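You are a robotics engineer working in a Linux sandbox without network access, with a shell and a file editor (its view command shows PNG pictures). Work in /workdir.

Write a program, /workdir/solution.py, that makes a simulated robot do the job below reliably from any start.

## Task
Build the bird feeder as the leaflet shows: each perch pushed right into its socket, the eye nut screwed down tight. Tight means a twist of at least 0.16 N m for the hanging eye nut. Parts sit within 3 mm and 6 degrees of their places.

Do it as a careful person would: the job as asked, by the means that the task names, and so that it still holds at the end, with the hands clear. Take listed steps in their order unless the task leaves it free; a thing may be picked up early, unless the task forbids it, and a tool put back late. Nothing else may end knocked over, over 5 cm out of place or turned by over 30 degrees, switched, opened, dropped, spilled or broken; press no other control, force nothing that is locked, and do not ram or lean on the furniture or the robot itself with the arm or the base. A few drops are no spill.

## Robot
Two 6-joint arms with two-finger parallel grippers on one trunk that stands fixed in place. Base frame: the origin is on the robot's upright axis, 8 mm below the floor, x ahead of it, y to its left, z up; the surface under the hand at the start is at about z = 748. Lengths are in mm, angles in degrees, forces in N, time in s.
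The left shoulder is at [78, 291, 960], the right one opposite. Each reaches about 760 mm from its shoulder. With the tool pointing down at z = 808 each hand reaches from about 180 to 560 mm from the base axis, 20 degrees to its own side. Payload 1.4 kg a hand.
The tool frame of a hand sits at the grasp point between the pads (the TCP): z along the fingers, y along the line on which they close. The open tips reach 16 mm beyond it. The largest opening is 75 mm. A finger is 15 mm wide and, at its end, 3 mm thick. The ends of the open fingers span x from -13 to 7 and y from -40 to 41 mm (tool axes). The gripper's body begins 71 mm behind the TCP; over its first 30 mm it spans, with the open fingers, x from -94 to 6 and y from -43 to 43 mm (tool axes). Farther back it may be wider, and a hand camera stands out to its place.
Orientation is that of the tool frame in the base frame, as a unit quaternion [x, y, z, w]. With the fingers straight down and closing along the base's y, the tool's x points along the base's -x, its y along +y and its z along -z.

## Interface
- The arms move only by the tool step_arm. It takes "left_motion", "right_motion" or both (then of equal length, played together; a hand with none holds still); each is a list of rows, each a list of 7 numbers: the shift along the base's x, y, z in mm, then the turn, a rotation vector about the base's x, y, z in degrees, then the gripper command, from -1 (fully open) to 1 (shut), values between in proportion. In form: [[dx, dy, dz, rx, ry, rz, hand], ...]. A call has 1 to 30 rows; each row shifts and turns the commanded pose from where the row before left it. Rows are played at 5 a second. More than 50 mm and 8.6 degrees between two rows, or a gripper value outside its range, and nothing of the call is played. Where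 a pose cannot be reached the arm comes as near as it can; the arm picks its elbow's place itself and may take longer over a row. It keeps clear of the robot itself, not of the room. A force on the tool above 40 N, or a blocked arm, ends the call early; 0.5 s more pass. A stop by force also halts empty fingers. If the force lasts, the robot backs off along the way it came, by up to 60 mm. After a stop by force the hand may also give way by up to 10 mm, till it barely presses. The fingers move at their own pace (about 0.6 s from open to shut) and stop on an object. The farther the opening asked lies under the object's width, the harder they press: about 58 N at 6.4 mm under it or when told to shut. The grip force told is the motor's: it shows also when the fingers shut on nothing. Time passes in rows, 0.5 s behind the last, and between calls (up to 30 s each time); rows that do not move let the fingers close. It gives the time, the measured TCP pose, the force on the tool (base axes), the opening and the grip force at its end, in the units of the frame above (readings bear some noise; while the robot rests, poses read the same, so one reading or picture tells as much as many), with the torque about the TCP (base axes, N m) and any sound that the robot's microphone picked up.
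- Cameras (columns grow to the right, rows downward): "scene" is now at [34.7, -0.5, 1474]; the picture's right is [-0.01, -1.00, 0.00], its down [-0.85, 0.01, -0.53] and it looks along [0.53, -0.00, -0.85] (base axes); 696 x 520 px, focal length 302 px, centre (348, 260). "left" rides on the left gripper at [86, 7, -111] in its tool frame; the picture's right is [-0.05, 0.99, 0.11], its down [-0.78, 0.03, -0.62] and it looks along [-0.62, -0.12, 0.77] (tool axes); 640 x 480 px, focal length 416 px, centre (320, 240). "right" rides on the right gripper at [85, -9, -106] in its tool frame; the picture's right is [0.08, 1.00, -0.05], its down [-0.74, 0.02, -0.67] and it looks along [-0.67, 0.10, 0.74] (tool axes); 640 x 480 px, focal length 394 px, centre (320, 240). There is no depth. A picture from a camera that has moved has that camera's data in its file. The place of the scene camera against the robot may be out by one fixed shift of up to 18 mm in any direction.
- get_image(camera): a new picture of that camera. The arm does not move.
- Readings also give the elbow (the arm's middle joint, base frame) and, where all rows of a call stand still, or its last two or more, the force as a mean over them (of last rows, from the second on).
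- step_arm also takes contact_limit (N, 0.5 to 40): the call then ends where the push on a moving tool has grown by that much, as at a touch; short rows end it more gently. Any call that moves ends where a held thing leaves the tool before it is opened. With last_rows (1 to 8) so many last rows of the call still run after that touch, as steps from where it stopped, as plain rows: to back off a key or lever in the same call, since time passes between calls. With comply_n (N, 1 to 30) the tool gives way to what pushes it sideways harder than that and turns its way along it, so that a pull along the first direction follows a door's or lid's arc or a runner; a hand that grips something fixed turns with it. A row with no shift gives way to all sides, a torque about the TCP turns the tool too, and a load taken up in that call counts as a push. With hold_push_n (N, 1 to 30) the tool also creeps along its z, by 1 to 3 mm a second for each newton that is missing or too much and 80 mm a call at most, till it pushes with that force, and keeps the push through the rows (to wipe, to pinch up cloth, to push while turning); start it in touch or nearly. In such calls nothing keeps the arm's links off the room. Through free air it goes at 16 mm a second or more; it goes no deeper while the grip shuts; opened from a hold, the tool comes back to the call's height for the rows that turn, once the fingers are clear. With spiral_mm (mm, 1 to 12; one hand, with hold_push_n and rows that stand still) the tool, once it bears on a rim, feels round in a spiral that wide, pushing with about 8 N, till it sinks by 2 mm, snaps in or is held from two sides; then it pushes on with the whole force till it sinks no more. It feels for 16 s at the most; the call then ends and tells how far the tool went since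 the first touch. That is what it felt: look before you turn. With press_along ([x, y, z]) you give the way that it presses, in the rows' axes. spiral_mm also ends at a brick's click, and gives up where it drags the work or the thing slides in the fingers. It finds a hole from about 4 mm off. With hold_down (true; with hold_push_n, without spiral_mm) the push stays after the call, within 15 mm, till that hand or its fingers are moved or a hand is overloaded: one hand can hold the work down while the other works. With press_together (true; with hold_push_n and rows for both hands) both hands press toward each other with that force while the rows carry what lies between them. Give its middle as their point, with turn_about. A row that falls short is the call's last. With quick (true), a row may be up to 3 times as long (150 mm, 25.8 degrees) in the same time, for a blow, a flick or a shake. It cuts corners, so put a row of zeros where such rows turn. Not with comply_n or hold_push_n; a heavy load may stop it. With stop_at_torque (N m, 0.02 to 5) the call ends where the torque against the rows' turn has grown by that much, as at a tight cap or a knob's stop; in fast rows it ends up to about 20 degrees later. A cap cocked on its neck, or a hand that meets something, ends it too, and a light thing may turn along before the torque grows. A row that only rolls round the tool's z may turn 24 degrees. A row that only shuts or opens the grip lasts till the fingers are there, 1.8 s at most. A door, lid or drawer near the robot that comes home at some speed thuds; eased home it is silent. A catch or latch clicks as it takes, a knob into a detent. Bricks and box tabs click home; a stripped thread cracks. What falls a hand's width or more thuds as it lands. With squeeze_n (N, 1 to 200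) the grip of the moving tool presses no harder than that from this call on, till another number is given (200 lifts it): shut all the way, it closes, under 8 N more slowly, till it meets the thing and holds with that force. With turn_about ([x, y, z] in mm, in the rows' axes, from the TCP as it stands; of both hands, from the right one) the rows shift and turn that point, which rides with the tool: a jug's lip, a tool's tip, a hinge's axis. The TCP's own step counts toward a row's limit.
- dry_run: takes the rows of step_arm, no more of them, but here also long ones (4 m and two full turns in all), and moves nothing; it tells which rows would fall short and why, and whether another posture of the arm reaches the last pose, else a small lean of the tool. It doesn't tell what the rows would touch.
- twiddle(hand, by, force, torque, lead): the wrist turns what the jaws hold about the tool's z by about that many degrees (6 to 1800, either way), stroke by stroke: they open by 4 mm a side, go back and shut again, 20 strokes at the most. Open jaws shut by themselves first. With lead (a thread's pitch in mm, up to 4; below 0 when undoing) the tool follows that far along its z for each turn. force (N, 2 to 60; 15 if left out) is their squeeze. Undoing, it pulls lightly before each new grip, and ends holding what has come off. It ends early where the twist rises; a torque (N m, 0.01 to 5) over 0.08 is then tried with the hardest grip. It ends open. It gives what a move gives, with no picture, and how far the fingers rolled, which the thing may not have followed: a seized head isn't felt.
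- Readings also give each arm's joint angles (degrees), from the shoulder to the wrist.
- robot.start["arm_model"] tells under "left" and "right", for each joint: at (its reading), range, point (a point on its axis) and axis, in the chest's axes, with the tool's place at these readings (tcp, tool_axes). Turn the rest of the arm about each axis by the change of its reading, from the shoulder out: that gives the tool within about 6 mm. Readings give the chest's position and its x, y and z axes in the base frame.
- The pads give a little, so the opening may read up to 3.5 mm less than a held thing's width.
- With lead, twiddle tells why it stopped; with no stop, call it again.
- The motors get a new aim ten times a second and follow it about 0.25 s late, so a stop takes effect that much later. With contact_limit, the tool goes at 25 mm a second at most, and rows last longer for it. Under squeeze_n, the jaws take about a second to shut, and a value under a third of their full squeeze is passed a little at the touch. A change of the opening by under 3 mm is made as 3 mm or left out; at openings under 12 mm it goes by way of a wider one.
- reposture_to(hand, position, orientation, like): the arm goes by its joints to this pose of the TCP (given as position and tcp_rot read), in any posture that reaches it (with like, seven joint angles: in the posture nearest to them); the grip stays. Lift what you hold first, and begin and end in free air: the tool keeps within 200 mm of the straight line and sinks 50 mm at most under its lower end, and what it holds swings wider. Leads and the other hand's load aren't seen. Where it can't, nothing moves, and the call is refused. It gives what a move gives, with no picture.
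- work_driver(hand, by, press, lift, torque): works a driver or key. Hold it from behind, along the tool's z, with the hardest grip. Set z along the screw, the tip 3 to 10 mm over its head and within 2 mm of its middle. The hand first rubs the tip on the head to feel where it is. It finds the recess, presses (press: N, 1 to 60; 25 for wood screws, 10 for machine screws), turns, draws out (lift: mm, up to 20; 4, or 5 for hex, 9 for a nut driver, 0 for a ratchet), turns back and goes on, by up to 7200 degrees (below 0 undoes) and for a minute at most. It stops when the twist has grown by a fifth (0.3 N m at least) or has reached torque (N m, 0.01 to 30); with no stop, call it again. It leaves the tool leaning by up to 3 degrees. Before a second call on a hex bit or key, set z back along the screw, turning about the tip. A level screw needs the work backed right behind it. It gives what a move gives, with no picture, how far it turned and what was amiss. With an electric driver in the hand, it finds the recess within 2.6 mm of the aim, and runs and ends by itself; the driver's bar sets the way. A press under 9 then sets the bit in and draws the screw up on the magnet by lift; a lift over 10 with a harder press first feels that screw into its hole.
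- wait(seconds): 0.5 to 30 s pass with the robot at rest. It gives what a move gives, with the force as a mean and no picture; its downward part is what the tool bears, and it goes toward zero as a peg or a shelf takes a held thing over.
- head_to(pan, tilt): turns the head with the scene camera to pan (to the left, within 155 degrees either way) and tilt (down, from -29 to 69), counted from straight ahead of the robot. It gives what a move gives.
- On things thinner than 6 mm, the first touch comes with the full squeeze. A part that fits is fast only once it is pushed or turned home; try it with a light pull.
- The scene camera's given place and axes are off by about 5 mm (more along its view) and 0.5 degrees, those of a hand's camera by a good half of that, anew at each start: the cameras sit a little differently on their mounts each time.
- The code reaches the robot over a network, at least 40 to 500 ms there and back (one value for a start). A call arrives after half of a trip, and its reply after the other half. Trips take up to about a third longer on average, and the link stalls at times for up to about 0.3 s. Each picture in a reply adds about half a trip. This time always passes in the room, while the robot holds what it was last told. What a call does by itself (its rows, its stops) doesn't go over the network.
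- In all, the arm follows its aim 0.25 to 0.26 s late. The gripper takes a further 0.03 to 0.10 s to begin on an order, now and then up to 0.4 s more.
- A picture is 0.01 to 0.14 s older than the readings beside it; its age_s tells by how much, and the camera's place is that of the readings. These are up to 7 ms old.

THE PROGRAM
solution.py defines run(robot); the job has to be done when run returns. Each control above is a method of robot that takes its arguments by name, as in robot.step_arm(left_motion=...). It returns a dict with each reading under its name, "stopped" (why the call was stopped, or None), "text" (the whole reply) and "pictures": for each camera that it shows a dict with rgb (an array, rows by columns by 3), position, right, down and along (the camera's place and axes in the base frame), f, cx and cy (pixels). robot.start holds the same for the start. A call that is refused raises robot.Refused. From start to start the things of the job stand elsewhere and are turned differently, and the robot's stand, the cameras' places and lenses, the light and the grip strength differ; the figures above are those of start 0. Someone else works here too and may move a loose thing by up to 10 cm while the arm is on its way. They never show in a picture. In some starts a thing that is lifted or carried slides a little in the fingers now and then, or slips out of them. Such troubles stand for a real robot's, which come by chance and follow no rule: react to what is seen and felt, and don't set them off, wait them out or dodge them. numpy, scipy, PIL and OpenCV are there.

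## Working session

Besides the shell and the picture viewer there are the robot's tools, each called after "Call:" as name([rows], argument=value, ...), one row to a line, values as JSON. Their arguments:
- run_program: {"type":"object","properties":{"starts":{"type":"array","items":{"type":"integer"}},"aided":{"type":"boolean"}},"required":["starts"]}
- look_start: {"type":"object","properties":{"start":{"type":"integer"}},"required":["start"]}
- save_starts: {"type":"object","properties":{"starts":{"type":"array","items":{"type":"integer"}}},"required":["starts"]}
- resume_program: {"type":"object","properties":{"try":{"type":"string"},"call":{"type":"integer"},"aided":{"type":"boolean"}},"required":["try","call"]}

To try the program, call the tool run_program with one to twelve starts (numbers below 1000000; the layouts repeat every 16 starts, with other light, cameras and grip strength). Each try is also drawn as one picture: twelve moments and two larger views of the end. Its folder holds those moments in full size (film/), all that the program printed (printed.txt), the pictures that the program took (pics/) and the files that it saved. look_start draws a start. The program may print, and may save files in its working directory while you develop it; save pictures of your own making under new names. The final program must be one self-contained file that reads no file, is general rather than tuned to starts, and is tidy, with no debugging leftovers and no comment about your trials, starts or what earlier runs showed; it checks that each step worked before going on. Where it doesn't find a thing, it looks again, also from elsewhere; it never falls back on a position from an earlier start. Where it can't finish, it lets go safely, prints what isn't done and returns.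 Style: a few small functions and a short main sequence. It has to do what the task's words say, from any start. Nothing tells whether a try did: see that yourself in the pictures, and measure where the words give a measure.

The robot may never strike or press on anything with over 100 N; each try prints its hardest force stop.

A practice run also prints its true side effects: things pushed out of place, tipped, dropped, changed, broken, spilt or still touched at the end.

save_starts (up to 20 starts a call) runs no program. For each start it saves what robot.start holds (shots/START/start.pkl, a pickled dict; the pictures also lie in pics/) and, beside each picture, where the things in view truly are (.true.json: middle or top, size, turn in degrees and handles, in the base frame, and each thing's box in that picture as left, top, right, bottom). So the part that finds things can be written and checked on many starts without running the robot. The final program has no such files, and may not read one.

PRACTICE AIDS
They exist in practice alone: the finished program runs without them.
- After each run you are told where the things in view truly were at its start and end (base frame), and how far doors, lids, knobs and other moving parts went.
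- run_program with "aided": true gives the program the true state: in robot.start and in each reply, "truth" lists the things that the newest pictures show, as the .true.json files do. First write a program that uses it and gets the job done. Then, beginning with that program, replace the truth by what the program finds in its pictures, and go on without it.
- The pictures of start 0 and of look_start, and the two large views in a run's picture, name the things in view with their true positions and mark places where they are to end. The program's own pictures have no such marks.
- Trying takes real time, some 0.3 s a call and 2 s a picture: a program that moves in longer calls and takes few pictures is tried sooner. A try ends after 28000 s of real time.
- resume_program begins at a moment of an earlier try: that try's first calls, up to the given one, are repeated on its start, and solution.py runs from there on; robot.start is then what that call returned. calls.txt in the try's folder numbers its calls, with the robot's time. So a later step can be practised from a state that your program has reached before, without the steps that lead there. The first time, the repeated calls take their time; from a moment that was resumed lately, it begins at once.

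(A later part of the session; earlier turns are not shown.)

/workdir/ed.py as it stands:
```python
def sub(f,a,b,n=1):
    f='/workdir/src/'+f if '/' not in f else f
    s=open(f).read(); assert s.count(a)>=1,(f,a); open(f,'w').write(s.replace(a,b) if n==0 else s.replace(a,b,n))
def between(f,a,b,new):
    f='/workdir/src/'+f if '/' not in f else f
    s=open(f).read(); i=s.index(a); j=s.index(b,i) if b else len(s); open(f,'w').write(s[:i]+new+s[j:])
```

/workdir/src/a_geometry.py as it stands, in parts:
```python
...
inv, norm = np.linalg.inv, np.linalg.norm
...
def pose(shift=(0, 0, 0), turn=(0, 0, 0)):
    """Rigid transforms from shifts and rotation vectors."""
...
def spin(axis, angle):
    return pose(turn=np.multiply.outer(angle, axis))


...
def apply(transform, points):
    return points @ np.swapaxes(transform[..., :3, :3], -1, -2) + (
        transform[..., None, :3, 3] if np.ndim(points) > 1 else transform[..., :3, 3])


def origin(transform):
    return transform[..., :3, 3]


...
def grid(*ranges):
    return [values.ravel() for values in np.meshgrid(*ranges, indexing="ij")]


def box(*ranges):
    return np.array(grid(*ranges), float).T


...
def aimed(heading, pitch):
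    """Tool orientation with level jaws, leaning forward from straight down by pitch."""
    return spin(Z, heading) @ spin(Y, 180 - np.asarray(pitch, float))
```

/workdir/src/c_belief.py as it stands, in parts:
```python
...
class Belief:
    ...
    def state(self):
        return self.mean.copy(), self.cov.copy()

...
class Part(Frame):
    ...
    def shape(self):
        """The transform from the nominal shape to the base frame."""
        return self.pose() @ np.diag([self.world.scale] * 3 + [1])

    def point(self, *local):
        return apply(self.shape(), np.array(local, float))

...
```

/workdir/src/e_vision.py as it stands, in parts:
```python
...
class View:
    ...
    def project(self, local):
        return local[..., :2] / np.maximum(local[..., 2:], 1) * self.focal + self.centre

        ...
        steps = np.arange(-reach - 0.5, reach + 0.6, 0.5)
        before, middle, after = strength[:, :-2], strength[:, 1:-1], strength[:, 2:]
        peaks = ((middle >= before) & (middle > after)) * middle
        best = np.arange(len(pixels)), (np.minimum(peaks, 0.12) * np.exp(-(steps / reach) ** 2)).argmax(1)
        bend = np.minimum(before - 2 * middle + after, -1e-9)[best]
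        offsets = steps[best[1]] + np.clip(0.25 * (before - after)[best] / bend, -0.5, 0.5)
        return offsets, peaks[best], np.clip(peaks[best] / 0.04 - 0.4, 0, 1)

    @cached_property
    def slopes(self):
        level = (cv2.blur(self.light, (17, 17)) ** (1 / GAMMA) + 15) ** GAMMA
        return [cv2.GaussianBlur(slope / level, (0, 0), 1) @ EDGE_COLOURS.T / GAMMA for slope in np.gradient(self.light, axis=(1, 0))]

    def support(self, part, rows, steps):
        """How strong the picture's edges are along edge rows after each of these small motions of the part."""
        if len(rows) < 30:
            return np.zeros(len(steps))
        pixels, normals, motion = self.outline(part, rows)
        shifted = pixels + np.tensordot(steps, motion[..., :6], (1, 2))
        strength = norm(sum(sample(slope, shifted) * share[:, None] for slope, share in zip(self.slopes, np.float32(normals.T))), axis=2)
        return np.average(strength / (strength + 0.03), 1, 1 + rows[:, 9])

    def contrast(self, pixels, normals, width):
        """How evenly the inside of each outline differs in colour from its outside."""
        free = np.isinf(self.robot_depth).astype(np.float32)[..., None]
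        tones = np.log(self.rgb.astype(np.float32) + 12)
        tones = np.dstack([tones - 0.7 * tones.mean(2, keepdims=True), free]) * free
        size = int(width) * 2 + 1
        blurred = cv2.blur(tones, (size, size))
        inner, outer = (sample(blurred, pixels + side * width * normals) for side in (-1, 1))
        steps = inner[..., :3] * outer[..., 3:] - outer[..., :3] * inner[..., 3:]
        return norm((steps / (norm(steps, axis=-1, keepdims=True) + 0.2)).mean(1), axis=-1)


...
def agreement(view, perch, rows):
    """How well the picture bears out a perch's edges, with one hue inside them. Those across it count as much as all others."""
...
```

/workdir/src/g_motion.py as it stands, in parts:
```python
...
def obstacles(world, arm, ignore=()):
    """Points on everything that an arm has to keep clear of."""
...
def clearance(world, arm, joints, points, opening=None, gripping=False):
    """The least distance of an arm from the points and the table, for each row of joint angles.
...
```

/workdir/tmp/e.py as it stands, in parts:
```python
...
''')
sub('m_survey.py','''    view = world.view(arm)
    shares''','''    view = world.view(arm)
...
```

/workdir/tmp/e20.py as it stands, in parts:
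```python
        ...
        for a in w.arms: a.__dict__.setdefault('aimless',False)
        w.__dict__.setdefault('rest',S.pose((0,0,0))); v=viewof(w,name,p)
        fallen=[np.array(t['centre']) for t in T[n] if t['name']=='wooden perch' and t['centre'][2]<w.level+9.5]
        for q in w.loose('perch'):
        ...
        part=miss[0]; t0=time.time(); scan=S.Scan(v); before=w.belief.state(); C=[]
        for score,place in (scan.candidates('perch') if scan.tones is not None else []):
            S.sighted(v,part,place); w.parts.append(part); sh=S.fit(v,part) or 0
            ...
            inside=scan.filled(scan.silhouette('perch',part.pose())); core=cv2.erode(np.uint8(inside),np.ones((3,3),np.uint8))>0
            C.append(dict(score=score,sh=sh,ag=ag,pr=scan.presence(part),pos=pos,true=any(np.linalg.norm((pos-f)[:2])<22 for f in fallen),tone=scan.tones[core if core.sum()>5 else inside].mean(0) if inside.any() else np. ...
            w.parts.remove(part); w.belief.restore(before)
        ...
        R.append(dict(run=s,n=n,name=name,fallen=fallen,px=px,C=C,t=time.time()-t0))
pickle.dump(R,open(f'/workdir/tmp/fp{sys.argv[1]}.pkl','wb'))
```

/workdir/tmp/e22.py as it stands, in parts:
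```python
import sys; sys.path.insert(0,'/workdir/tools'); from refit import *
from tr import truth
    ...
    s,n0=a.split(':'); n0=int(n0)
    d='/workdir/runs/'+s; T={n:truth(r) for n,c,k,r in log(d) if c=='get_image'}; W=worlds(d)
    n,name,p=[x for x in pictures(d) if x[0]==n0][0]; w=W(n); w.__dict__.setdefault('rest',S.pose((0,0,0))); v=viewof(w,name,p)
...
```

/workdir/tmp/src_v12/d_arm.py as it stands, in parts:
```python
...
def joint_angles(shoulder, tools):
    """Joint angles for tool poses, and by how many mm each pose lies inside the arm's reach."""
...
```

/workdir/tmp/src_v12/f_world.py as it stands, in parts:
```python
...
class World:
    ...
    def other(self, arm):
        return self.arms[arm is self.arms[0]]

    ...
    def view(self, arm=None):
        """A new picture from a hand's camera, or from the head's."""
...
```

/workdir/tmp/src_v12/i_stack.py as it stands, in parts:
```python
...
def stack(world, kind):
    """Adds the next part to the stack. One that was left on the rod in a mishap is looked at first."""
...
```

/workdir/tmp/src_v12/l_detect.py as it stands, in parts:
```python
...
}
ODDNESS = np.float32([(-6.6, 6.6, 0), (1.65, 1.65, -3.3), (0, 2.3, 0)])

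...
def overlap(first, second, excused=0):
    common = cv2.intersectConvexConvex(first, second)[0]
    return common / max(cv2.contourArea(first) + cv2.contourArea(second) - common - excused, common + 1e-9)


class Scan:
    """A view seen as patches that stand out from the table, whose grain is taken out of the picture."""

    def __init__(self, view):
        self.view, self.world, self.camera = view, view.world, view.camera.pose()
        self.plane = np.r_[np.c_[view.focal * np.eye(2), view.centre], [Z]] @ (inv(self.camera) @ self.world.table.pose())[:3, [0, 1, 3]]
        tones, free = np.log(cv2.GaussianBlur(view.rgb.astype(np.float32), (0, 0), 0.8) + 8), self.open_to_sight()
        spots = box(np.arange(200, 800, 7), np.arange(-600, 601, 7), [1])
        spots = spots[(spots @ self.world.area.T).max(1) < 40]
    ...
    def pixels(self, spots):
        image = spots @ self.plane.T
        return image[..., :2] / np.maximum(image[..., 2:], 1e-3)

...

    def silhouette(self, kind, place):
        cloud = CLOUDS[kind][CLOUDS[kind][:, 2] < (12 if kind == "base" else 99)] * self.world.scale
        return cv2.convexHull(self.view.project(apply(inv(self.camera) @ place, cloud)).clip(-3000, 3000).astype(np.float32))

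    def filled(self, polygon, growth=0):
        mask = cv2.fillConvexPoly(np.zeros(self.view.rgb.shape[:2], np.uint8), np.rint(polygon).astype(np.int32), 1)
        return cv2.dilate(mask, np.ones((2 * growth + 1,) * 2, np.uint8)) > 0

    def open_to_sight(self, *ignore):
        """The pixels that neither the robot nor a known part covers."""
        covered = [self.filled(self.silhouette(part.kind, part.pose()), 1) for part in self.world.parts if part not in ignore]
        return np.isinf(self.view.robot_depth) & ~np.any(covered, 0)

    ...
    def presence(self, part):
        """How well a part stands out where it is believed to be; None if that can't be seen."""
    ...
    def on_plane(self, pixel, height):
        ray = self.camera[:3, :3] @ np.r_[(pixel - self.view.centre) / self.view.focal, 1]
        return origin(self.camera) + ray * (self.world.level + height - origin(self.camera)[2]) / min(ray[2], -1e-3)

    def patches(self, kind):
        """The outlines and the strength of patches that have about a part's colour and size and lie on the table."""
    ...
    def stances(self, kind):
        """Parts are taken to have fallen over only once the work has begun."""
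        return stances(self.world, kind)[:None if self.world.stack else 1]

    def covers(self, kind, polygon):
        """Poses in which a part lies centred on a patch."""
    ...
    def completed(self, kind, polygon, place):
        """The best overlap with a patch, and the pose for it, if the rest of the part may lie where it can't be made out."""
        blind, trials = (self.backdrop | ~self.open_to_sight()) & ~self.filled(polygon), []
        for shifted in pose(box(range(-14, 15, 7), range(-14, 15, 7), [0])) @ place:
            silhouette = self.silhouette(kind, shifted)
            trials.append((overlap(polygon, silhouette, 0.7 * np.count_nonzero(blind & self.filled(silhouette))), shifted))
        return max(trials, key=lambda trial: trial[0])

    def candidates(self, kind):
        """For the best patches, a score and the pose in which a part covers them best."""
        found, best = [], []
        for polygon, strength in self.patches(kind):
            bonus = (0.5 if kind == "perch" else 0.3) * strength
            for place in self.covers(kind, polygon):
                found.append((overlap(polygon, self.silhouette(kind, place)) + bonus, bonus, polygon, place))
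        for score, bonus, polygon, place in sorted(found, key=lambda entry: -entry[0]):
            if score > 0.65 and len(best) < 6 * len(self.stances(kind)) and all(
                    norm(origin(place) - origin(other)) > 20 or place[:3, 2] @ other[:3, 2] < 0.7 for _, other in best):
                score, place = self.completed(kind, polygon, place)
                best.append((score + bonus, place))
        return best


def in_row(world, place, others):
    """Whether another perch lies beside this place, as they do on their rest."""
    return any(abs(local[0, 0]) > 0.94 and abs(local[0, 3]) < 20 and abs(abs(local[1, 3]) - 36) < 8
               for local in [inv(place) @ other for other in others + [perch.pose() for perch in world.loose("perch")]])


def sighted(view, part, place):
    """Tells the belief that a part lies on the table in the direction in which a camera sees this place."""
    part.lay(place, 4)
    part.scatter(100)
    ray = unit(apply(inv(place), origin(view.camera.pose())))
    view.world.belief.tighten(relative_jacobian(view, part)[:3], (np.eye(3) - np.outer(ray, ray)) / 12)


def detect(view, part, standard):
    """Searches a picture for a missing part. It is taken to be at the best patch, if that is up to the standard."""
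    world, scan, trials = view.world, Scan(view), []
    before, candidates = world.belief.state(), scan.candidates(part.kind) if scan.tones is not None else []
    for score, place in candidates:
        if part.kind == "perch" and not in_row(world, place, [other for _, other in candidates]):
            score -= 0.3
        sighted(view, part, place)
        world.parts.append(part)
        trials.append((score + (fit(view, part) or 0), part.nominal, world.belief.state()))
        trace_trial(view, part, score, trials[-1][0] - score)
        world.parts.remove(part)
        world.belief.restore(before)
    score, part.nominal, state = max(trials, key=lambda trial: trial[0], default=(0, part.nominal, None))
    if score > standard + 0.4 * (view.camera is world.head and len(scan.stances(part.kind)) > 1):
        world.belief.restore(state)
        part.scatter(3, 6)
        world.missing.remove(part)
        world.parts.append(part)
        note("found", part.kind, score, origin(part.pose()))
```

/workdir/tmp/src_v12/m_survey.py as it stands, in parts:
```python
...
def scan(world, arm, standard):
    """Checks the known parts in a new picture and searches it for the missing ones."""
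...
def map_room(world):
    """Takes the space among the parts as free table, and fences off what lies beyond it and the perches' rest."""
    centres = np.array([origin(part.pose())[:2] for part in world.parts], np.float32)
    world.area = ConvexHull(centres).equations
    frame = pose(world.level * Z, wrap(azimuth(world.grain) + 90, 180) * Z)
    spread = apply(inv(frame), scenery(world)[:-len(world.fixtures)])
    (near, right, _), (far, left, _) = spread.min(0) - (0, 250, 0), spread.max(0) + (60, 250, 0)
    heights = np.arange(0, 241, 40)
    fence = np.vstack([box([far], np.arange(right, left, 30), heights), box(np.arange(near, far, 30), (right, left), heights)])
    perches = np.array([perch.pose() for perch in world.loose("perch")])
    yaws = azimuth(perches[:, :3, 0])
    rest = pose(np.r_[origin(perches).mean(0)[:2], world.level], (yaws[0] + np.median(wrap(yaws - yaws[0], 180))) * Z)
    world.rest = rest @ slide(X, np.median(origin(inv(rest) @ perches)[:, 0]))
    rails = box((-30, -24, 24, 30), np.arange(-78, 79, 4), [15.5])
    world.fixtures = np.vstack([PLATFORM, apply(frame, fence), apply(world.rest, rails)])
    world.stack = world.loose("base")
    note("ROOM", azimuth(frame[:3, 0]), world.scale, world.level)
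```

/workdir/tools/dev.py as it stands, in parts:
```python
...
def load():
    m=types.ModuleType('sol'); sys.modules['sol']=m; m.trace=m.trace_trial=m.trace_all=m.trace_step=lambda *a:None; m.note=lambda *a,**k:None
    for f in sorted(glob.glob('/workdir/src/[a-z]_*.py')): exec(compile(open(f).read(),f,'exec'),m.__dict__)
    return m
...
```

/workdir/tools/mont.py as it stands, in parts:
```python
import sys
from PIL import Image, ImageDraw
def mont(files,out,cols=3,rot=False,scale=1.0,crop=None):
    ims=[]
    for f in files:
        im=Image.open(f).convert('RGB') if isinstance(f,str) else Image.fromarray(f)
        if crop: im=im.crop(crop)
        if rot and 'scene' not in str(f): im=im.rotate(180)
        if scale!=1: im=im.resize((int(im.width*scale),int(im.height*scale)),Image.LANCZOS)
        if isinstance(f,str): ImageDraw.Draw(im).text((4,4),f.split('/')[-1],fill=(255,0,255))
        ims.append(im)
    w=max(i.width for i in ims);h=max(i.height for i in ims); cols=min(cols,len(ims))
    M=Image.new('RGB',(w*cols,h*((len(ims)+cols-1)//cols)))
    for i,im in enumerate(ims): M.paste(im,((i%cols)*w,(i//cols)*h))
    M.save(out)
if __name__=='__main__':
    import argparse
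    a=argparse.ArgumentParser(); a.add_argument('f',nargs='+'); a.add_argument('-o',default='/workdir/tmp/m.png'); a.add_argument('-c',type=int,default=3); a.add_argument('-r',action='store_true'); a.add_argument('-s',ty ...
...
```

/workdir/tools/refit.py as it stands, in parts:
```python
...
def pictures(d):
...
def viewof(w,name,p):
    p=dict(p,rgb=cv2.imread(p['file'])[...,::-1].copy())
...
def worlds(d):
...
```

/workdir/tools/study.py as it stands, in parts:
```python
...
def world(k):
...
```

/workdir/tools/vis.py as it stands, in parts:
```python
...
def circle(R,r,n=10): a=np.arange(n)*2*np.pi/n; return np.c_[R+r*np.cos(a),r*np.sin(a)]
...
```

View /workdir/tmp/m.png

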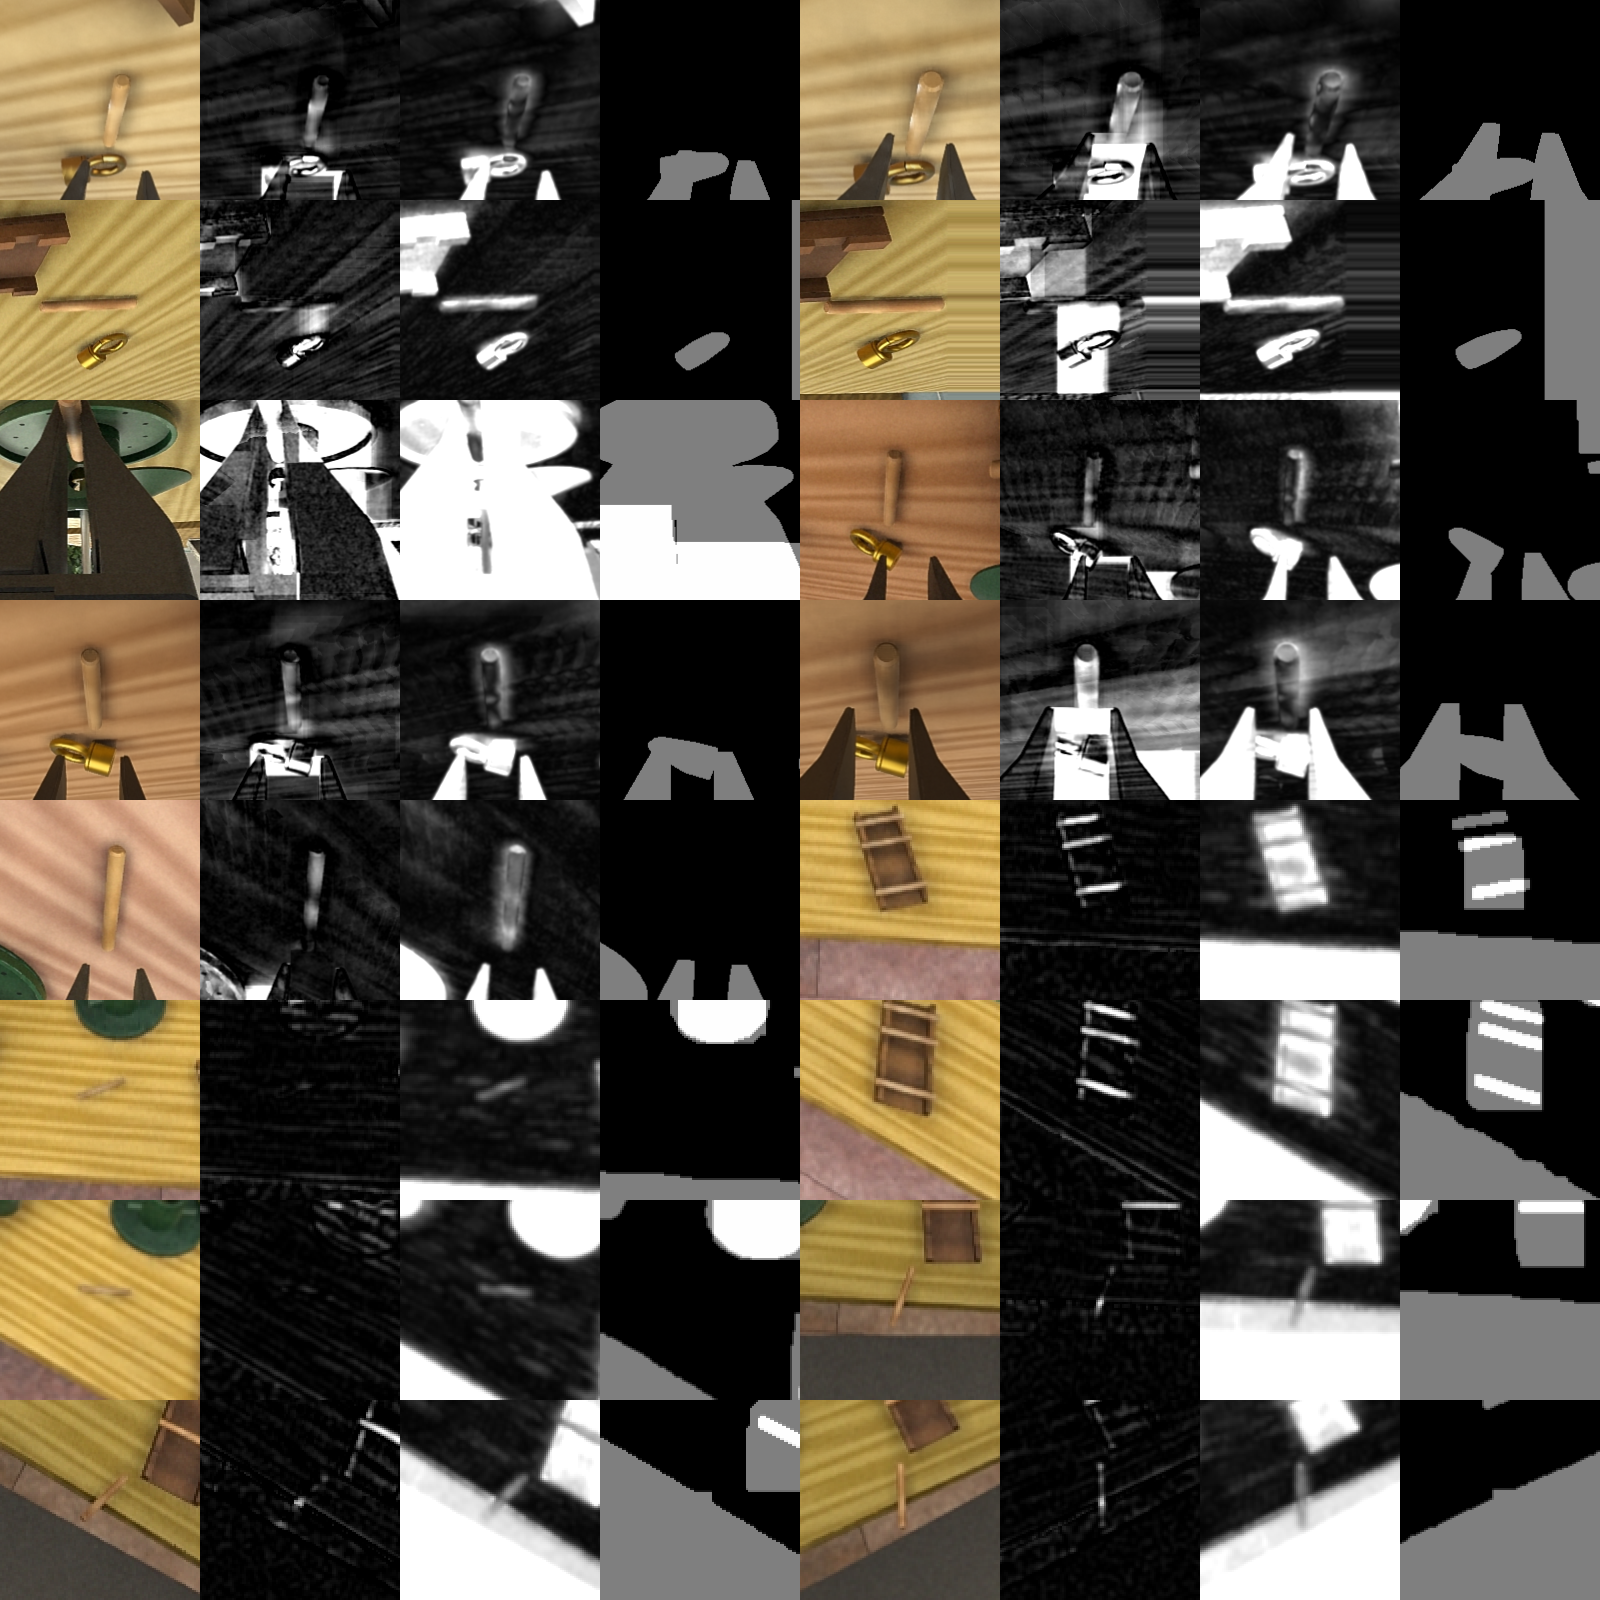

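```bash
cd /workdir && export OMP_NUM_THREADS=1 PYTHONPATH=$PYTHONPATH:/workdir; cat > tmp/p3.py <<'EOF'
from ed import *
sub('l_detect.py','''

def in_row(world, place, others):''','''
    def bars(self):
        """The poses in which a fallen perch fits best: wood-coloured, with edges along both sides and across the ends."""
        rgb, found = np.float32(self.view.rgb), []
        wood = self.open_to_sight() & (rgb[..., 0] > 1.45 * rgb[..., 2]) & (self.tones[..., 1] > -0.55)
        layers, cells = np.dstack([self.tones @ EDGE_COLOURS.T, wood]), box(range(500), range(500), [1]).reshape(500, 500, 3).swapaxes(0, 1)
        for yaw in range(0, 180, 6):
            chart = (pose(450 * X, yaw * Z) @ pose((-500, -500, 0)))[[0, 1, 3]][:, [0, 1, 3]] * (2, 2, 1)
            top = cv2.warpPerspective(layers, self.plane @ chart, (500, 500), flags=cv2.WARP_INVERSE_MAP | cv2.INTER_LINEAR)
            sides, ends = (norm(cv2.blur(np.gradient(top[..., :3], axis=axis), size), axis=2) for axis, size in ((0, (11, 1)), (1, (1, 3))))
            sides, ends = (cv2.dilate(edge / (edge + 0.03), np.ones(size)) for edge, size in ((sides, (2, 1)), (ends, (1, 3))))
            scores = np.prod([np.roll(sides, shift, (0, 1)) for shift in zip(*grid((-3, 2), (-11, 0, 11)))]
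                             + [np.roll(ends, shift, 1) for shift in (-18, 18)], 0) ** (1 / 8) * cv2.blur(top[..., 3], (31, 3)) ** 2
            for _ in range(3):
                _, score, _, cell = cv2.minMaxLoc(scores)
                spot = self.on_plane(self.pixels(chart @ (*cell, 1)), 4)
                found.append((score - astray(self.world, spot), pose(spot, yaw * Z)))
                cv2.circle(scores, cell, 15, 0, -1)
        best = []
        for score, place in sorted(found, key=lambda entry: -entry[0]):
            if len(best) < 8 and all(norm(origin(place) - origin(other)) > 20 for _, other in best):
                best.append((score, place))
        return best


def astray(world, point):
    return max((world.area @ (*point[:2], 1)).max() - 80, 0) / 400


def in_row(world, place, others):''')
EOF
python tmp/p3.py; sed -i "s/scan.candidates('perch') if/scan.bars() if/; s/fp{sys.argv\[1\]}/fq{sys.argv[1]}/" tmp/e20.py; sed -i "s/t\['centre'\]\[2\]<w.level+9.5\]/t['centre'][2]<w.level+9.5 and not ('139' in s and t['centre'][2]>740)]/" tmp/e20.py
timeout 560 python tmp/e20.py 0 > tmp/o1.txt 2>&1 & timeout 560 python tmp/e20.py 1 > tmp/o2.txt 2>&1; wait; tail -n 3 tmp/o1.txt; tail -n 3 tmp/o2.txt; cat > tmp/e21.py <<'EOF'
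import pickle,numpy as np
R=sorted(sum((pickle.load(open(f'/workdir/tmp/fq{i}.pkl','rb')) for i in (0,1)),[]),key=lambda r:(r['run'],r['n']))
f=lambda c:('%.2f %.2f a%.2f p%.2f'%(c['score'],c['sh'],c['ag'],c['pr'] or 0)).replace('0.','.')
for r in R:
    t=[(i,c) for i,c in enumerate(r['C']) if c['true']]; o=[c for c in r['C'] if not c['true'] and c['ag']+c['sh']>1.3]
    vis=sum(10<p[0]<630 and 10<p[1]<470 for p in r['px'])
    if vis or o: print(r['run'][:3]+r['run'][9:],r['n'],r['name'][0],vis,*[f'#{i} '+f(c) for i,c in t],'|',*[f(c)+str(c['pos'][:2].astype(int)) for c in o[:2]])
print(np.mean([r['t'] for r in R]))
EOF
python tmp/e21.py | cut -c1-120
```

```text
03628 400 r 1 #0 .76 .95 a.73 p.50 #2 .62 .92 a.75 p.50 |
03628 404 l 1 #0 .60 .96 a.79 p.59 #4 .49 .96 a.79 p.59 #7 .44 .75 a.32 p.43 |
03628 406 l 1 #0 .57 .98 a.81 p.71 #4 .51 .00 a.07 p.20 |
03630 105 r 1 #0 .74 .86 a.63 p.37 | .66 .70 a.64 p.04[378  41]
03630 107 r 1 #0 .70 .84 a.60 p.32 #3 .52 .74 a.36 p.28 | .59 .97 a.74 p.00[505 415]
03630 109 r 1 #0 .68 .80 a.58 p.38 |
03630 422 r 1 #0 .68 .80 a.62 p.32 #1 .57 .82 a.62 p.33 |
03630 424 r 1 #0 .68 .75 a.59 p.35 #6 .47 .52 a.19 p.20 |
03630 427 r 1 #1 .58 .77 a.64 p.33 |
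03959 464 l 1 #3 .58 .00 a.17 p.23 | .76 .88 a.65 p.38[459 130]
03959 466 l 1 #2 .60 .00 a.10 p.21 | .79 .95 a.73 p.46[458 130]
03959 468 l 1 #1 .63 .00 a.06 p.01 | .79 .86 a.65 p.37[459 130]
03959 599 s 1 | .57 .74 a.56 p.13[719 154] .57 .80 a.50 p.65[498 -81]
03960 243 r 1 #0 .69 .84 a.56 p.25 #1 .47 .76 a.51 p.24 #5 .42 .00 a.13 p.06 |
03960 247 l 1 #0 .74 .87 a.71 p.29 #3 .49 .86 a.71 p.29 |
03960 249 l 1 #0 .71 .88 a.73 p.59 #1 .63 .76 a.60 p.58 #5 .42 .00 a.04 p.10 |
03960 444 r 1 #0 .72 .83 a.62 p.22 #1 .56 .83 a.61 p.21 |
03960 448 l 1 #0 .75 .87 a.65 p.37 #2 .50 .65 a.41 p.36 #3 .50 .70 a.24 p.26 |
03960 450 l 1 #0 .75 .92 a.71 p.31 #3 .58 .90 a.70 p.31 |
03962 203 l 1 #0 .80 .98 a.80 p.56 #1 .64 .98 a.80 p.55 |
03962 205 l 1 #1 .73 .93 a.69 p.58 | .76 .86 a.51 p.00[384 -31]
03962 208 l 1 #0 .71 .85 a.74 p.49 |
03962 216 l 1 |
03962 219 l 0 | .63 .68 a.71 p.01[233 -37]
03962 227 l 0 | .54 .74 a.67 p.17[235 -36]
03962 232 l 1 | .52 .68 a.70 p.06[232 -47]
03962 233 r 0 | .56 1.00 a.82 p.00[458 355]
03962 236 l 0 | .62 .76 a.73 p.05[240 -29]
04166 390 r 1 #0 .75 .67 a.55 p.29 | .64 .75 a.63 p.42[556 -30]
04166 394 r 0 | .67 .82 a.49 p.11[432 -54]
04166 401 l 1 #3 .61 .00 a.51 p.48 | .67 .71 a.61 p.28[557  -6]
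04166 403 r 0 | .76 .87 a.43 p.13[495   8]
04166 404 l 1 #3 .61 .76 a.66 p.70 | .63 .92 a.57 p.00[467 -56]
04166 419 r 0 | .63 .63 a.70 p.00[449 241]
04166 437 l 1 #1 .71 .78 a.58 p.27 #6 .58 .00 a.08 p.25 | .64 .74 a.59 p.37[521 -46]
04166 439 l 1 #0 .68 .64 a.58 p.50 #2 .61 .75 a.67 p.50 |
04176 152 r 1 #0 .73 .85 a.63 p.38 #2 .62 .85 a.63 p.38 |
04176 156 l 1 #0 .73 .89 a.67 p.34 #1 .61 .75 a.30 p.28 #4 .52 .56 a.40 p.33 |
04176 158 l 1 #0 .72 .89 a.73 p.54 #5 .53 .89 a.72 p.53 |
044121 122 r 1 #0 .82 .88 a.77 p.28 |
044121 124 r 1 #0 .80 .95 a.86 p.39 #3 .56 .95 a.86 p.39 | .59 .75 a.56 p.00[ 601 -122]
044121 126 r 1 #0 .78 .95 a.84 p.64 #1 .69 .95 a.84 p.64 |
045130 376 r 1 #0 .70 .90 a.72 p.53 |
045130 380 l 1 #0 .73 .92 a.77 p.56 |
045130 382 l 1 #0 .72 .86 a.71 p.61 |
045139 182 s 1 #7 .62 .75 a.49 p.51 |
045139 184 s 1 | .66 .87 a.47 p.07[ 298 -318] .63 .97 a.40 p.29[739  31]
045139 186 s 1 #5 .67 .77 a.55 p.60 | .66 .86 a.44 p.34[740  48]
045139 188 l 0 #0 .77 .86 a.43 p.64 | .76 .96 a.80 p.57[736 -25] .67 .88 a.46 p-.06[761   6]
045139 190 l 1 #0 .82 .81 a.64 p.71 | .73 .89 a.64 p.52[767 205]
045139 192 l 0 | .60 .87 a.75 p.39[771 202]
045139 194 l 1 #0 .84 .87 a.66 p.68 | .78 1.00 a.85 p.55[735 -49] .68 .88 a.54 p-.00[753 -21]
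045139 196 l 0 | .68 .76 a.67 p.08[433 361]
047146 593 l 1 #0 .90 .98 a.87 p.56 |
047146 595 l 1 #0 .88 .97 a.87 p.40 |
047146 597 l 1 #0 .87 .98 a.88 p.39 #2 .75 .64 a.32 p-.12 #3 .73 .96 a.88 p.39 |
047148 361 s 1 #4 .69 .79 a.52 p.11 | .72 .86 a.52 p.14[251 326]
047148 363 s 1 #2 .73 .78 a.61 p.14 | .77 .87 a.50 p-.00[226   3] .69 .86 a.53 p.01[ 366 -129]
047148 365 s 1 #1 .74 .97 a.73 p.31 #6 .67 .79 a.61 p.28 | .74 .89 a.60 p.01[226   1] .72 .88 a.48 p.06[254 348]
047148 367 l 0 | .60 .69 a.63 p.05[ 350 -162]
047148 369 l 0 | .76 .79 a.54 p.48[251 -44] .61 .90 a.68 p.18[ 434 -110]
047148 371 l 0 | .33 .85 a.52 p.74[743 278]
047148 373 l 0 | .54 .85 a.51 p.07[687  47] .51 .74 a.62 p.00[472  60]
047148 378 r 0 | .55 .79 a.70 p.00[450 316]
047148 380 r 0 | .61 .71 a.76 p.12[ 403 -127]
047148 384 r 0 | .42 .78 a.59 p.08[679 -73]
047148 461 s 2 #1 .73 .84 a.68 p.57 #3 .70 .89 a.61 p.15 | .70 .90 a.70 p-.01[221 -69] .70 .91 a.56 p.01[235 114]
047148 463 s 2 #2 .73 .89 a.71 p.34 #4 .72 .97 a.54 p.58 | .74 .89 a.58 p-.00[227   5] .73 .86 a.54 p.00[234 108]
047148 465 s 2 #4 .73 1.00 a.75 p.58 #5 .73 .99 a.73 p.31 | .78 .88 a.59 p.02[230  46] .75 .84 a.46 p.06[246 238]
047148 467 l 0 | .64 .77 a.72 p.52[ 398 -131] .60 .75 a.57 p.07[ 351 -162]
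047148 469 l 0 | .70 .71 a.59 p.01[ 334 -132] .70 .76 a.56 p.00[ 383 -134]
047148 471 l 0 | .40 .79 a.71 p-.00[639 -50] .35 .82 a.49 p.74[746 277]
047148 480 r 1 #0 .84 .91 a.53 p.44 | .61 .75 a.62 p.24[348 -64]
2.0128158102131852
```

```bash
cd /workdir && export OMP_NUM_THREADS=1 PYTHONPATH=$PYTHONPATH:/workdir; cat > tmp/e23.py <<'EOF'
import sys; sys.path.insert(0,'/workdir/tools'); from refit import *
from mont import mont
R=sorted(sum((pickle.load(open(f'/workdir/tmp/fq{i}.pkl','rb')) for i in (0,1)),[]),key=lambda r:(r['run'],r['n']))
F=[(r,c) for r in R for c in r['C'] if not c['true'] and (c['pr'] or 0)>.15 and c['score']+c['sh']+c['ag']>1.9]
ims=[]; last=None
for r,c in F[:24]:
    d='/workdir/runs/'+r['run']
    if d!=last: W=worlds(d); P={x[0]:x for x in pictures(d)}; last=d
    n,name,p=P[r['n']]; w=W(n); v=viewof(w,name,p); px=v.project(S.apply(S.inv(v.camera.pose()),c['pos']))
    im=cv2.resize(cv2.getRectSubPix(v.rgb,(120,120),tuple(map(float,px))),(180,180)); cv2.circle(im,(90,90),3,(255,0,255)); cv2.putText(im,'%s:%d %.2f'%(r['run'][9:],n,c['score']+c['sh']+c['ag']),(2,14),0,.5,(255,0,255)); ims.append(im)
mont(ims,'/workdir/tmp/m.png',8)
EOF
python tmp/e23.py
```

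```text
(no output)
```

View /workdir/tmp/m.png

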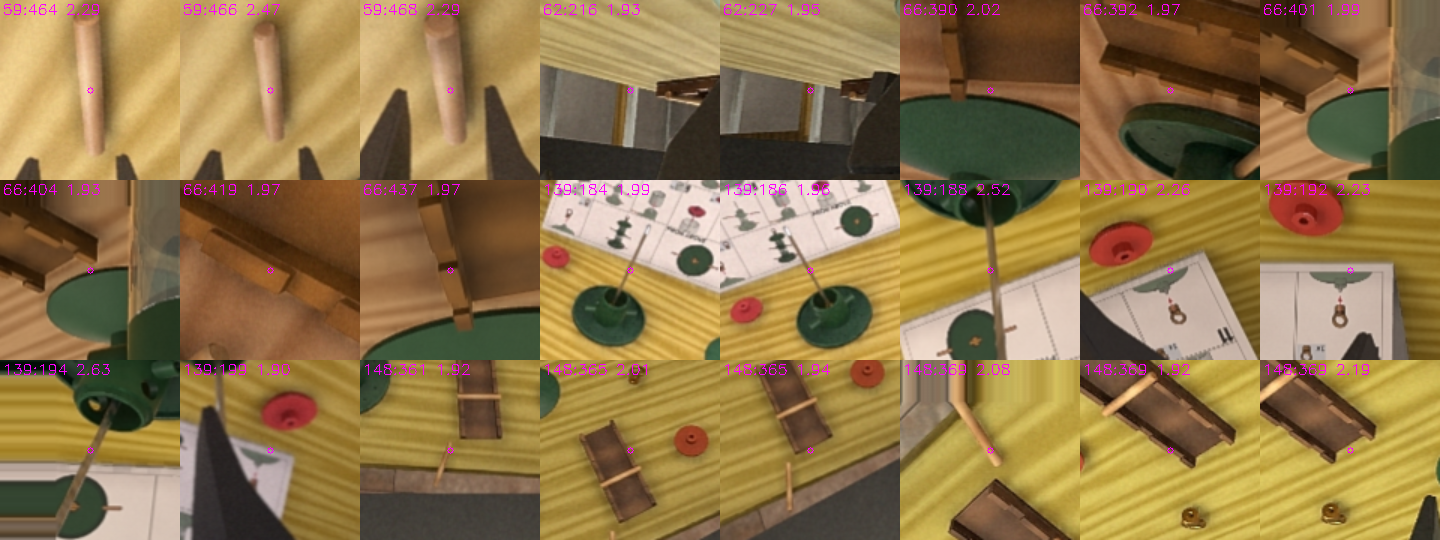

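```bash
cd /workdir && export OMP_NUM_THREADS=1 PYTHONPATH=$PYTHONPATH:/workdir; grep -n "def box" -A6 src/a_geometry.py; grep -n "def grid" -A4 src/a_geometry.py; cat > tmp/p4.py <<'EOF'
from ed import *
between('l_detect.py','    def bars(self):','def in_row(','''    @cached_property
    def wooden(self):
        return (self.view.rgb[..., 0] > 1.4 * self.view.rgb[..., 2]) & (self.tones[..., 1] > -0.5)

    def bars(self):
        """Scores and poses for a fallen perch, from views of the table from above that are turned every way."""
        clear = self.open_to_sight() & ~self.filled(self.hull(apply(self.world.rest, REST)))
        layers = np.dstack([self.tones @ EDGE_COLOURS.T, self.wooden & clear])
        for yaw in range(0, 180, 6):
            chart = (pose(450 * X, yaw * Z) @ pose((-500, -500, 0)))[[0, 1, 3]][:, [0, 1, 3]] * (2, 2, 1)
            scores = barlike(cv2.warpPerspective(layers, inv(self.plane @ chart), (500, 500)))
            for _ in range(3):
                _, score, _, cell = cv2.minMaxLoc(scores)
                spot = self.on_plane(self.pixels(chart @ (*cell, 1)), 4)
                cv2.circle(scores, cell, 15, 0, -1)
                yield score - remoteness(self.world, spot), pose(spot, yaw * Z)

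    def credit(self, perch):
        """How much like a perch the place looks to which one has been fitted."""
        wooden = self.wooden[self.filled(self.silhouette("perch", perch.pose()))].mean()
        return (agreement(self.view, perch, self.view.edges(perch)) + min(2 * (self.presence(perch) or 0), 0.5)
                + min(wooden - 0.75, 0) - remoteness(self.world, origin(perch.pose())))


''')
sub('l_detect.py','''class Scan:''','''def remoteness(world, point):
    """A penalty for a place far outside the space in which the parts lay."""
    return max((world.area @ (*point[:2], 1)).max() - 80, 0) / 400


def distinct(found, count):
    """The best of entries that start with a score and a pose, but no two that are much the same."""
    best = []
    for entry in sorted(found, key=lambda entry: -entry[0]):
        if len(best) < count and all(norm(origin(entry[1] - other[1])) > 20 or entry[1][:3, 2] @ other[1][:3, 2] < 0.7 for other in best):
            best.append(entry)
    return best


def barlike(top):
    """For a map of three colours and a mask in 2 mm cells, how well each cell is the middle of a perch along its row."""
    sides, ends = (norm(cv2.blur(np.gradient(top[..., :3], axis=axis), size), axis=2) for axis, size in enumerate([(11, 1), (1, 3)]))
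    sides, ends = (cv2.dilate(edge / (edge + 0.03), np.ones(size)) for edge, size in ((sides, (2, 1)), (ends, (1, 3))))
    edges = [np.roll(sides, shift, (0, 1)) for shift in zip(*grid((-3, 2), (-11, 0, 11)))] + [np.roll(ends, shift, 1) for shift in (-18, 18)]
    return np.prod(edges, 0) ** (1 / 8) * cv2.blur(top[..., 3], (31, 3)) ** 2


class Scan:''')
between('l_detect.py','    def silhouette(self','    def filled(','''    def hull(self, points):
        return cv2.convexHull(self.view.project(apply(inv(self.camera), points)).clip(-3000, 3000).astype(np.float32))

    def silhouette(self, kind, place):
        return self.hull(apply(place, CLOUDS[kind][CLOUDS[kind][:, 2] < (12 if kind == "base" else 99)] * self.world.scale))

''')
sub('l_detect.py','''        covered = [self.filled(self.silhouette(part.kind, part.pose()), 1) for part in self.world.parts if part not in ignore]
        return np.isinf(self.view.robot_depth) & ~np.any(covered, 0)''','''        outlines = [self.silhouette(part.kind, part.pose()) for part in self.world.parts if part not in ignore]
        outlines += [self.hull(apply(base.shape(), box((-3, 3), (-3, 3), (0, ROD_TOP)))) for base in self.world.stack[:1]]
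        return np.isinf(self.view.robot_depth) & ~np.any([self.filled(outline, 1) for outline in outlines], 0)''')
between('l_detect.py','    def candidates(self, kind):','    @cached_property\n    def wooden','''    def candidates(self, kind):
        """For the best patches, a score and the pose in which a part covers them best."""
        found, best = [], distinct(self.bars(), 8) if kind == "perch" and self.world.stack else []
        for polygon, strength in self.patches(kind):
            bonus = (0.5 if kind == "perch" else 0.3) * strength
            for place in self.covers(kind, polygon):
                found.append((overlap(polygon, self.silhouette(kind, place)) + bonus, place, bonus, polygon))
        for _, place, bonus, polygon in distinct([entry for entry in found if entry[0] > 0.65], 6 * len(self.stances(kind))):
            score, place = self.completed(kind, polygon, place)
            best.append((score + bonus, place))
        return best

''')
sub('l_detect.py','''        if part.kind == "perch" and not in_row(world, place, [other for _, other in candidates]):
            score -= 0.3
        sighted(view, part, place)
        world.parts.append(part)
        trials.append((score + (fit(view, part) or 0), part.nominal, world.belief.state()))
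        trace_trial(view, part, score, trials[-1][0] - score)
''','''        lone = part.kind == "perch" and not in_row(world, place, [other for _, other in candidates])
        sighted(view, part, place)
        world.parts.append(part)
        share = fit(view, part) or 0
        score = scan.credit(part) if share and part.kind == "perch" and world.stack else score - 0.3 * lone
        trials.append((score + share, part.nominal, world.belief.state()))
        trace_trial(view, part, score, share)
''')
sub('l_detect.py','''ODDNESS = ''','''REST = box((-30, -24, 24, 30), np.arange(-78, 79, 4), (0, 15.5))
ODDNESS = ''')
sub('m_survey.py','''    rails = box((-30, -24, 24, 30), np.arange(-78, 79, 4), [15.5])
''','')
sub('m_survey.py','apply(world.rest, rails)','apply(world.rest, REST)')
EOF
python tmp/p4.py; sed -i "s/scan.bars() if/scan.candidates('perch') if/; s/C.append(dict(score=score,/C.append(dict(cr=sh and scan.credit(part),score=score,/; s/w.__dict__.setdefault('rest',S.pose((0,0,0)))/w.__dict__.setdefault('rest',S.pose(w.fixtures[-160:].mean(0)-15.5*S.Z,(S.azimuth(w.fixtures[-1]-w.fixtures[-2])+90*(np.linalg.norm(w.fixtures[-1]-w.fixtures[-2])<5))*S.Z))/; s/\[:2\])<22 for/[:2])<27 for/" tmp/e20.py
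timeout 560 python tmp/e20.py 0 > tmp/o1.txt 2>&1 & timeout 560 python tmp/e20.py 1 > tmp/o2.txt 2>&1; wait; tail -n 3 tmp/o1.txt; tail -n 3 tmp/o2.txt; cat > tmp/e21.py <<'EOF'
import pickle,numpy as np
R=sorted(sum((pickle.load(open(f'/workdir/tmp/fq{i}.pkl','rb')) for i in (0,1)),[]),key=lambda r:(r['run'],r['n']))
last=None
for r in R:
    tot=lambda c:c['cr']+c['sh']
    t=max([tot(c) for c in r['C'] if c['true']],default=0); o=max([c for c in r['C'] if not c['true']],key=tot,default=None)
    vis=sum(10<p[0]<630 and 10<p[1]<470 for p in r['px'])
    if r['run']!=last: print('\n'+r['run'],end=' '); last=r['run']
    if vis or o and tot(o)>1.6: print(f"{r['n']}{r['name'][0]}:{t:.2f}"+(f"/{tot(o):.2f}{o['pos'][:2].astype(int)}" if o and tot(o)>1.6 else ''),end=' ')
print(np.mean([r['t'] for r in R]))
EOF
python tmp/e21.py
```

```text
104:def box(*ranges):
105-    return np.array(grid(*ranges), float).T
106-
107-
108-def subdivided(corners, counts):
109-    return np.vstack([np.linspace(a, b, count + 1)[1:] for a, b, count in zip(corners, corners[1:], counts)])
110-
100:def grid(*ranges):
101-    return [values.ravel() for values in np.meshgrid(*ranges, indexing="ij")]
102-
103-
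104-def box(*ranges):

036_start28 400r:2.19 404l:2.24 406l:2.23 
036_start30 105r:1.99 107r:1.94 109r:1.89 422r:1.94 424r:1.85 427r:1.91 
039_start59 464l:2.03 466l:2.18 468l:2.01 599s:1.58 
039_start60 243r:1.91 247l:2.11 249l:2.10 444r:1.90 448l:2.05 450l:2.13 
039_start62 203l:2.29 205l:1.95 208l:1.79 216l:0.00 219l:0.00/1.73[269  25] 227l:0.00/1.90[236 -35] 232l:0.00/1.76[235 -43] 
041_start66 390r:1.71/1.68[506   1] 401l:1.71 404l:1.67/1.83[532  -1] 434r:0.00/1.64[531   4] 437l:1.83 439l:1.72/1.85[524 -45] 
041_start76 152r:1.98 156l:2.06 158l:2.12 
044_start121 122r:2.15 124r:2.31/1.65[ 688 -145] 126r:2.29 
045_start130 376r:2.12 380l:2.19 382l:2.07 
045_start139 182s:1.75/1.95[ 491 -106] 184s:0.00 186s:1.80 190l:1.95 194l:2.02/1.82[450 363] 196l:0.00/1.62[345 441] 
047_start146 593l:2.35 595l:2.34 597l:2.36 
047_start148 361s:1.55/1.77[254 -48] 363s:1.66/1.76[255 -48] 365s:2.21/1.79[253 -49] 367l:0.00/1.75[ 345 -165] 461s:2.06/1.70[429 -94] 463s:2.09/1.75[254 -46] 465s:2.25/1.85[253 -47] 469l:0.00/1.64[254 -45] 480r:1.95 3.0159757691200335
```

```bash
cd /workdir && export OMP_NUM_THREADS=1 PYTHONPATH=$PYTHONPATH:/workdir; cat > tmp/p5.py <<'EOF'
from ed import *
between('l_detect.py','    def credit(self, perch):','def in_row(','''    def credit(self, perch):
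        """How much like a perch, and unlike a rail of their rest, the place looks to which one has been fitted."""
        place, local = perch.pose(), inv(self.world.rest) @ perch.pose()
        on_rail = abs(local[1, 0]) > 0.97 and (abs(origin(local)) < (45, 90, 99)).all()
        wooden = self.wooden[self.filled(self.silhouette("perch", place))].mean()
        return (agreement(self.view, perch, self.view.edges(perch)) + min(2 * (self.presence(perch) or 0), 0.5)
                + min(wooden - 0.75, 0) - remoteness(self.world, origin(place)) - 0.4 * on_rail)


''')
EOF
python tmp/p5.py; cat > tmp/e24.py <<'EOF'
import sys; sys.path.insert(0,'/workdir/tools'); from refit import *
d='/workdir/runs/047_start148'; w=worlds(d)(469); p=[x for x in pictures(d) if x[0]==469][0][2]; v=viewof(w,'left',p); arm=w.arms[0]
xs,ys=np.arange(700,190,-30),np.arange(600,-601,-30)
for L in (S.LOOKOUTS,S.LOOKOUTS+[(-62,220)],S.LOOKOUTS+[(-62,220),(65,220)]):
    N=np.zeros((len(xs),len(ys)),int)
    for h,r in L:
        tool=arm.mount@S.spin(S.Z,h)@S.pose((r,0,105))@S.aimed(0,20); cam=tool@arm.camera_mount
        ok=True
        for off in ((30,0,0),(-30,0,0),(0,30,0),(0,-30,0)):
            loc=S.apply(S.inv(cam),S.box(xs,ys,[750])+off); px=v.project(loc)
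            ok=ok&(px>5).all(1)&(px<(635,475)).all(1)&(np.linalg.norm(loc,axis=1)<600)&np.isinf(v.robot_depth[px[:,1].astype(int).clip(0,479),px[:,0].astype(int).clip(0,639)])
        N+=ok.reshape(N.shape)
    N=N+N[:,::-1]
    for x,row in list(zip(xs,N))[::1][0 if L is S.LOOKOUTS else 11:]: print(x,''.join(map(str,row)))
    print()
print(S.joint_angles(arm.mount,arm.mount@S.spin(S.Z,-62)@S.pose((220,0,105))@S.aimed(0,20)),(arm.mount@S.spin(S.Z,-62)@S.pose((220,0,105)))[:3,3],(arm.mount@S.spin(S.Z,-28)@S.pose((370,0,105)))[:3,3])
EOF
python tmp/e24.py; grep -n "PLATFORM =" -A2 src/*.py
```

```text
700 00011111111222221100000112222211111111000
670 00111111111222222211211222222211111111100
640 11111111111112222232223222221111111111111
610 11111111111111222333233322211111111111111
580 00000112222221123333233332112222221100000
550 00002222223332232332223323223332222220000
520 01222222222332333333233333323322222222210
490 22222222222222333333433333322222222222222
460 22222222222112333343434333321122222222222
430 22222222211112233342224333221111222222222
400 11111110000001112322222321110000001111111
370 11111000000001112222222221110000000011111
340 11100000000001101122222110110000000000111
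310 10000000000000011112221111000000000000001
280 00000000000000011111211111000000000000000
250 00000000000000011111011111000000000000000
220 00000000000000011110001111000000000000000

370 11111000000001113333433331110000000011111
340 11100000000001112233433221110000000000111
310 10000000000000022223432222000000000000001
280 00000000000000122222222222100000000000000
250 00000000000000122222022222100000000000000
220 00000000000000122221012222100000000000000

370 22211000000001113333433331110000000011222
340 22200000000001112233433221110000000000222
310 21000000000000022223432222000000000000012
280 10000000000000122222222222100000000000001
250 10000000000000122222022222100000000000001
220 00000000000000122221012222100000000000000

(array([-62.  , -16.59,  98.73,  77.86,   0.  ,   0.  ]), np.float64(135.44763124054168)) [ 163.28  105.75 1065.  ] [ 386.69  126.3  1065.  ]
src/b_shapes.py:139:PLATFORM = np.vstack([box([165], np.arange(-470, 471, 20), np.arange(755, 896, 20)),
src/b_shapes.py-140-                      box([85, 105, 125, 145], np.arange(-470, 471, 20), [895]),
src/b_shapes.py-141-                      box([60], (-40, 0, 40), np.arange(910, 1400, 30))])
```

```bash
cd /workdir && export OMP_NUM_THREADS=1 PYTHONPATH=$PYTHONPATH:/workdir; grep -n "JOINT_LIMITS =" src/*.py; python - <<'EOF'
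s=open('tmp/e24.py').read()
s=s.replace("for L in (S.LOOKOUTS,S.LOOKOUTS+[(-62,220)],S.LOOKOUTS+[(-62,220),(65,220)]):","B=[(*l,20) for l in S.LOOKOUTS]\nfor L in (B+[(-50,260,0),(5,240,0)],B+[(-50,260,5),(-10,220,8),(30,220,8)],B+[(-45,300,-5),(5,280,-5)]):").replace("for h,r in L:","for h,r,pi in L:").replace("S.aimed(0,20); cam","S.aimed(0,pi); pi!=20 and print(S.joint_angles(arm.mount,tool)[0]); cam")
exec(s[:s.index('print(S.joint_angles(arm.mount,arm.mount')])
EOF
```

```text
src/d_arm.py:5:JOINT_LIMITS = np.array([(-140, -85, 18, -88, -88, -118), (140, 118, 170, 88, 88, 118)])
[-50.    10.19  73.74  96.07  -0.    -0.  ]
[ 5.    5.58 79.05 95.37 -0.   -0.  ]
370 22222111111112234544444543221111111122222
340 22211111111112213354445331221111111111222
310 10000000000000012335453321000000000000001
280 00000000000001111233433211110000000000000
250 00000000000001122333233322110000000000000
220 00000000000001122232223222110000000000000

[-50.     5.56  78.37  91.07  -0.    -0.  ]
[-10.    -5.83  89.52  88.31   0.     0.  ]
[30.   -5.83 89.52 88.31  0.   -0.  ]
370 22222111122112224556665542221122111122222
340 22211111000012212466666421221000011111222
310 21111100000000022556665522000000000111112
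280 11100000000001122255655222110000000000111
250 10000000000001122234243222110000000000001
220 00000000000001122222222222110000000000000

[-45.    25.68  54.04 105.27  -0.    -0.  ]
[  5.    19.96  62.29 102.75  -0.     0.  ]
370 22222111111112234445454443221111111122222
340 11100001111112213354445331221111110000111
310 10000000000001123324442332110000000000001
280 00000000000011122333433322111000000000000
250 00000000000011122233233222111000000000000
220 00000000000011122232223222111000000000000
```

```bash
cd /workdir && export OMP_NUM_THREADS=1 PYTHONPATH=$PYTHONPATH:/workdir; python - <<'EOF'
s=open('tmp/e24.py').read()
s=s.replace("for L in (S.LOOKOUTS,S.LOOKOUTS+[(-62,220)],S.LOOKOUTS+[(-62,220),(65,220)]):","B=[(*l,20) for l in S.LOOKOUTS]\nfor L in (B+[(-55,220,10),(0,160,2)],):").replace("for h,r in L:","for h,r,pi in L:").replace("S.aimed(0,20); cam","S.aimed(0,pi); pi!=20 and print(S.joint_angles(arm.mount,tool)[0],S.clearance(w,arm,S.joint_angles(arm.mount,tool)[0][None],S.obstacles(w,arm))); cam")
exec(s[:s.index('print(S.joint_angles(arm.mount,arm.mount')])
EOF
```

```text
[-55.    -7.6   91.01  86.59  -0.    -0.  ] [60.]
[  0.   -13.17  96.09  95.08  -0.     0.  ] [60.]
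370 22222111111112224545654542221111111122222
340 12211111111112213356665331221111111111221
310 11111111111111122446664422111111111111111
280 00000111111111123345654332111111111100000
250 00000000000011233344444333211000000000000
220 00000000000000122233433222100000000000000
```

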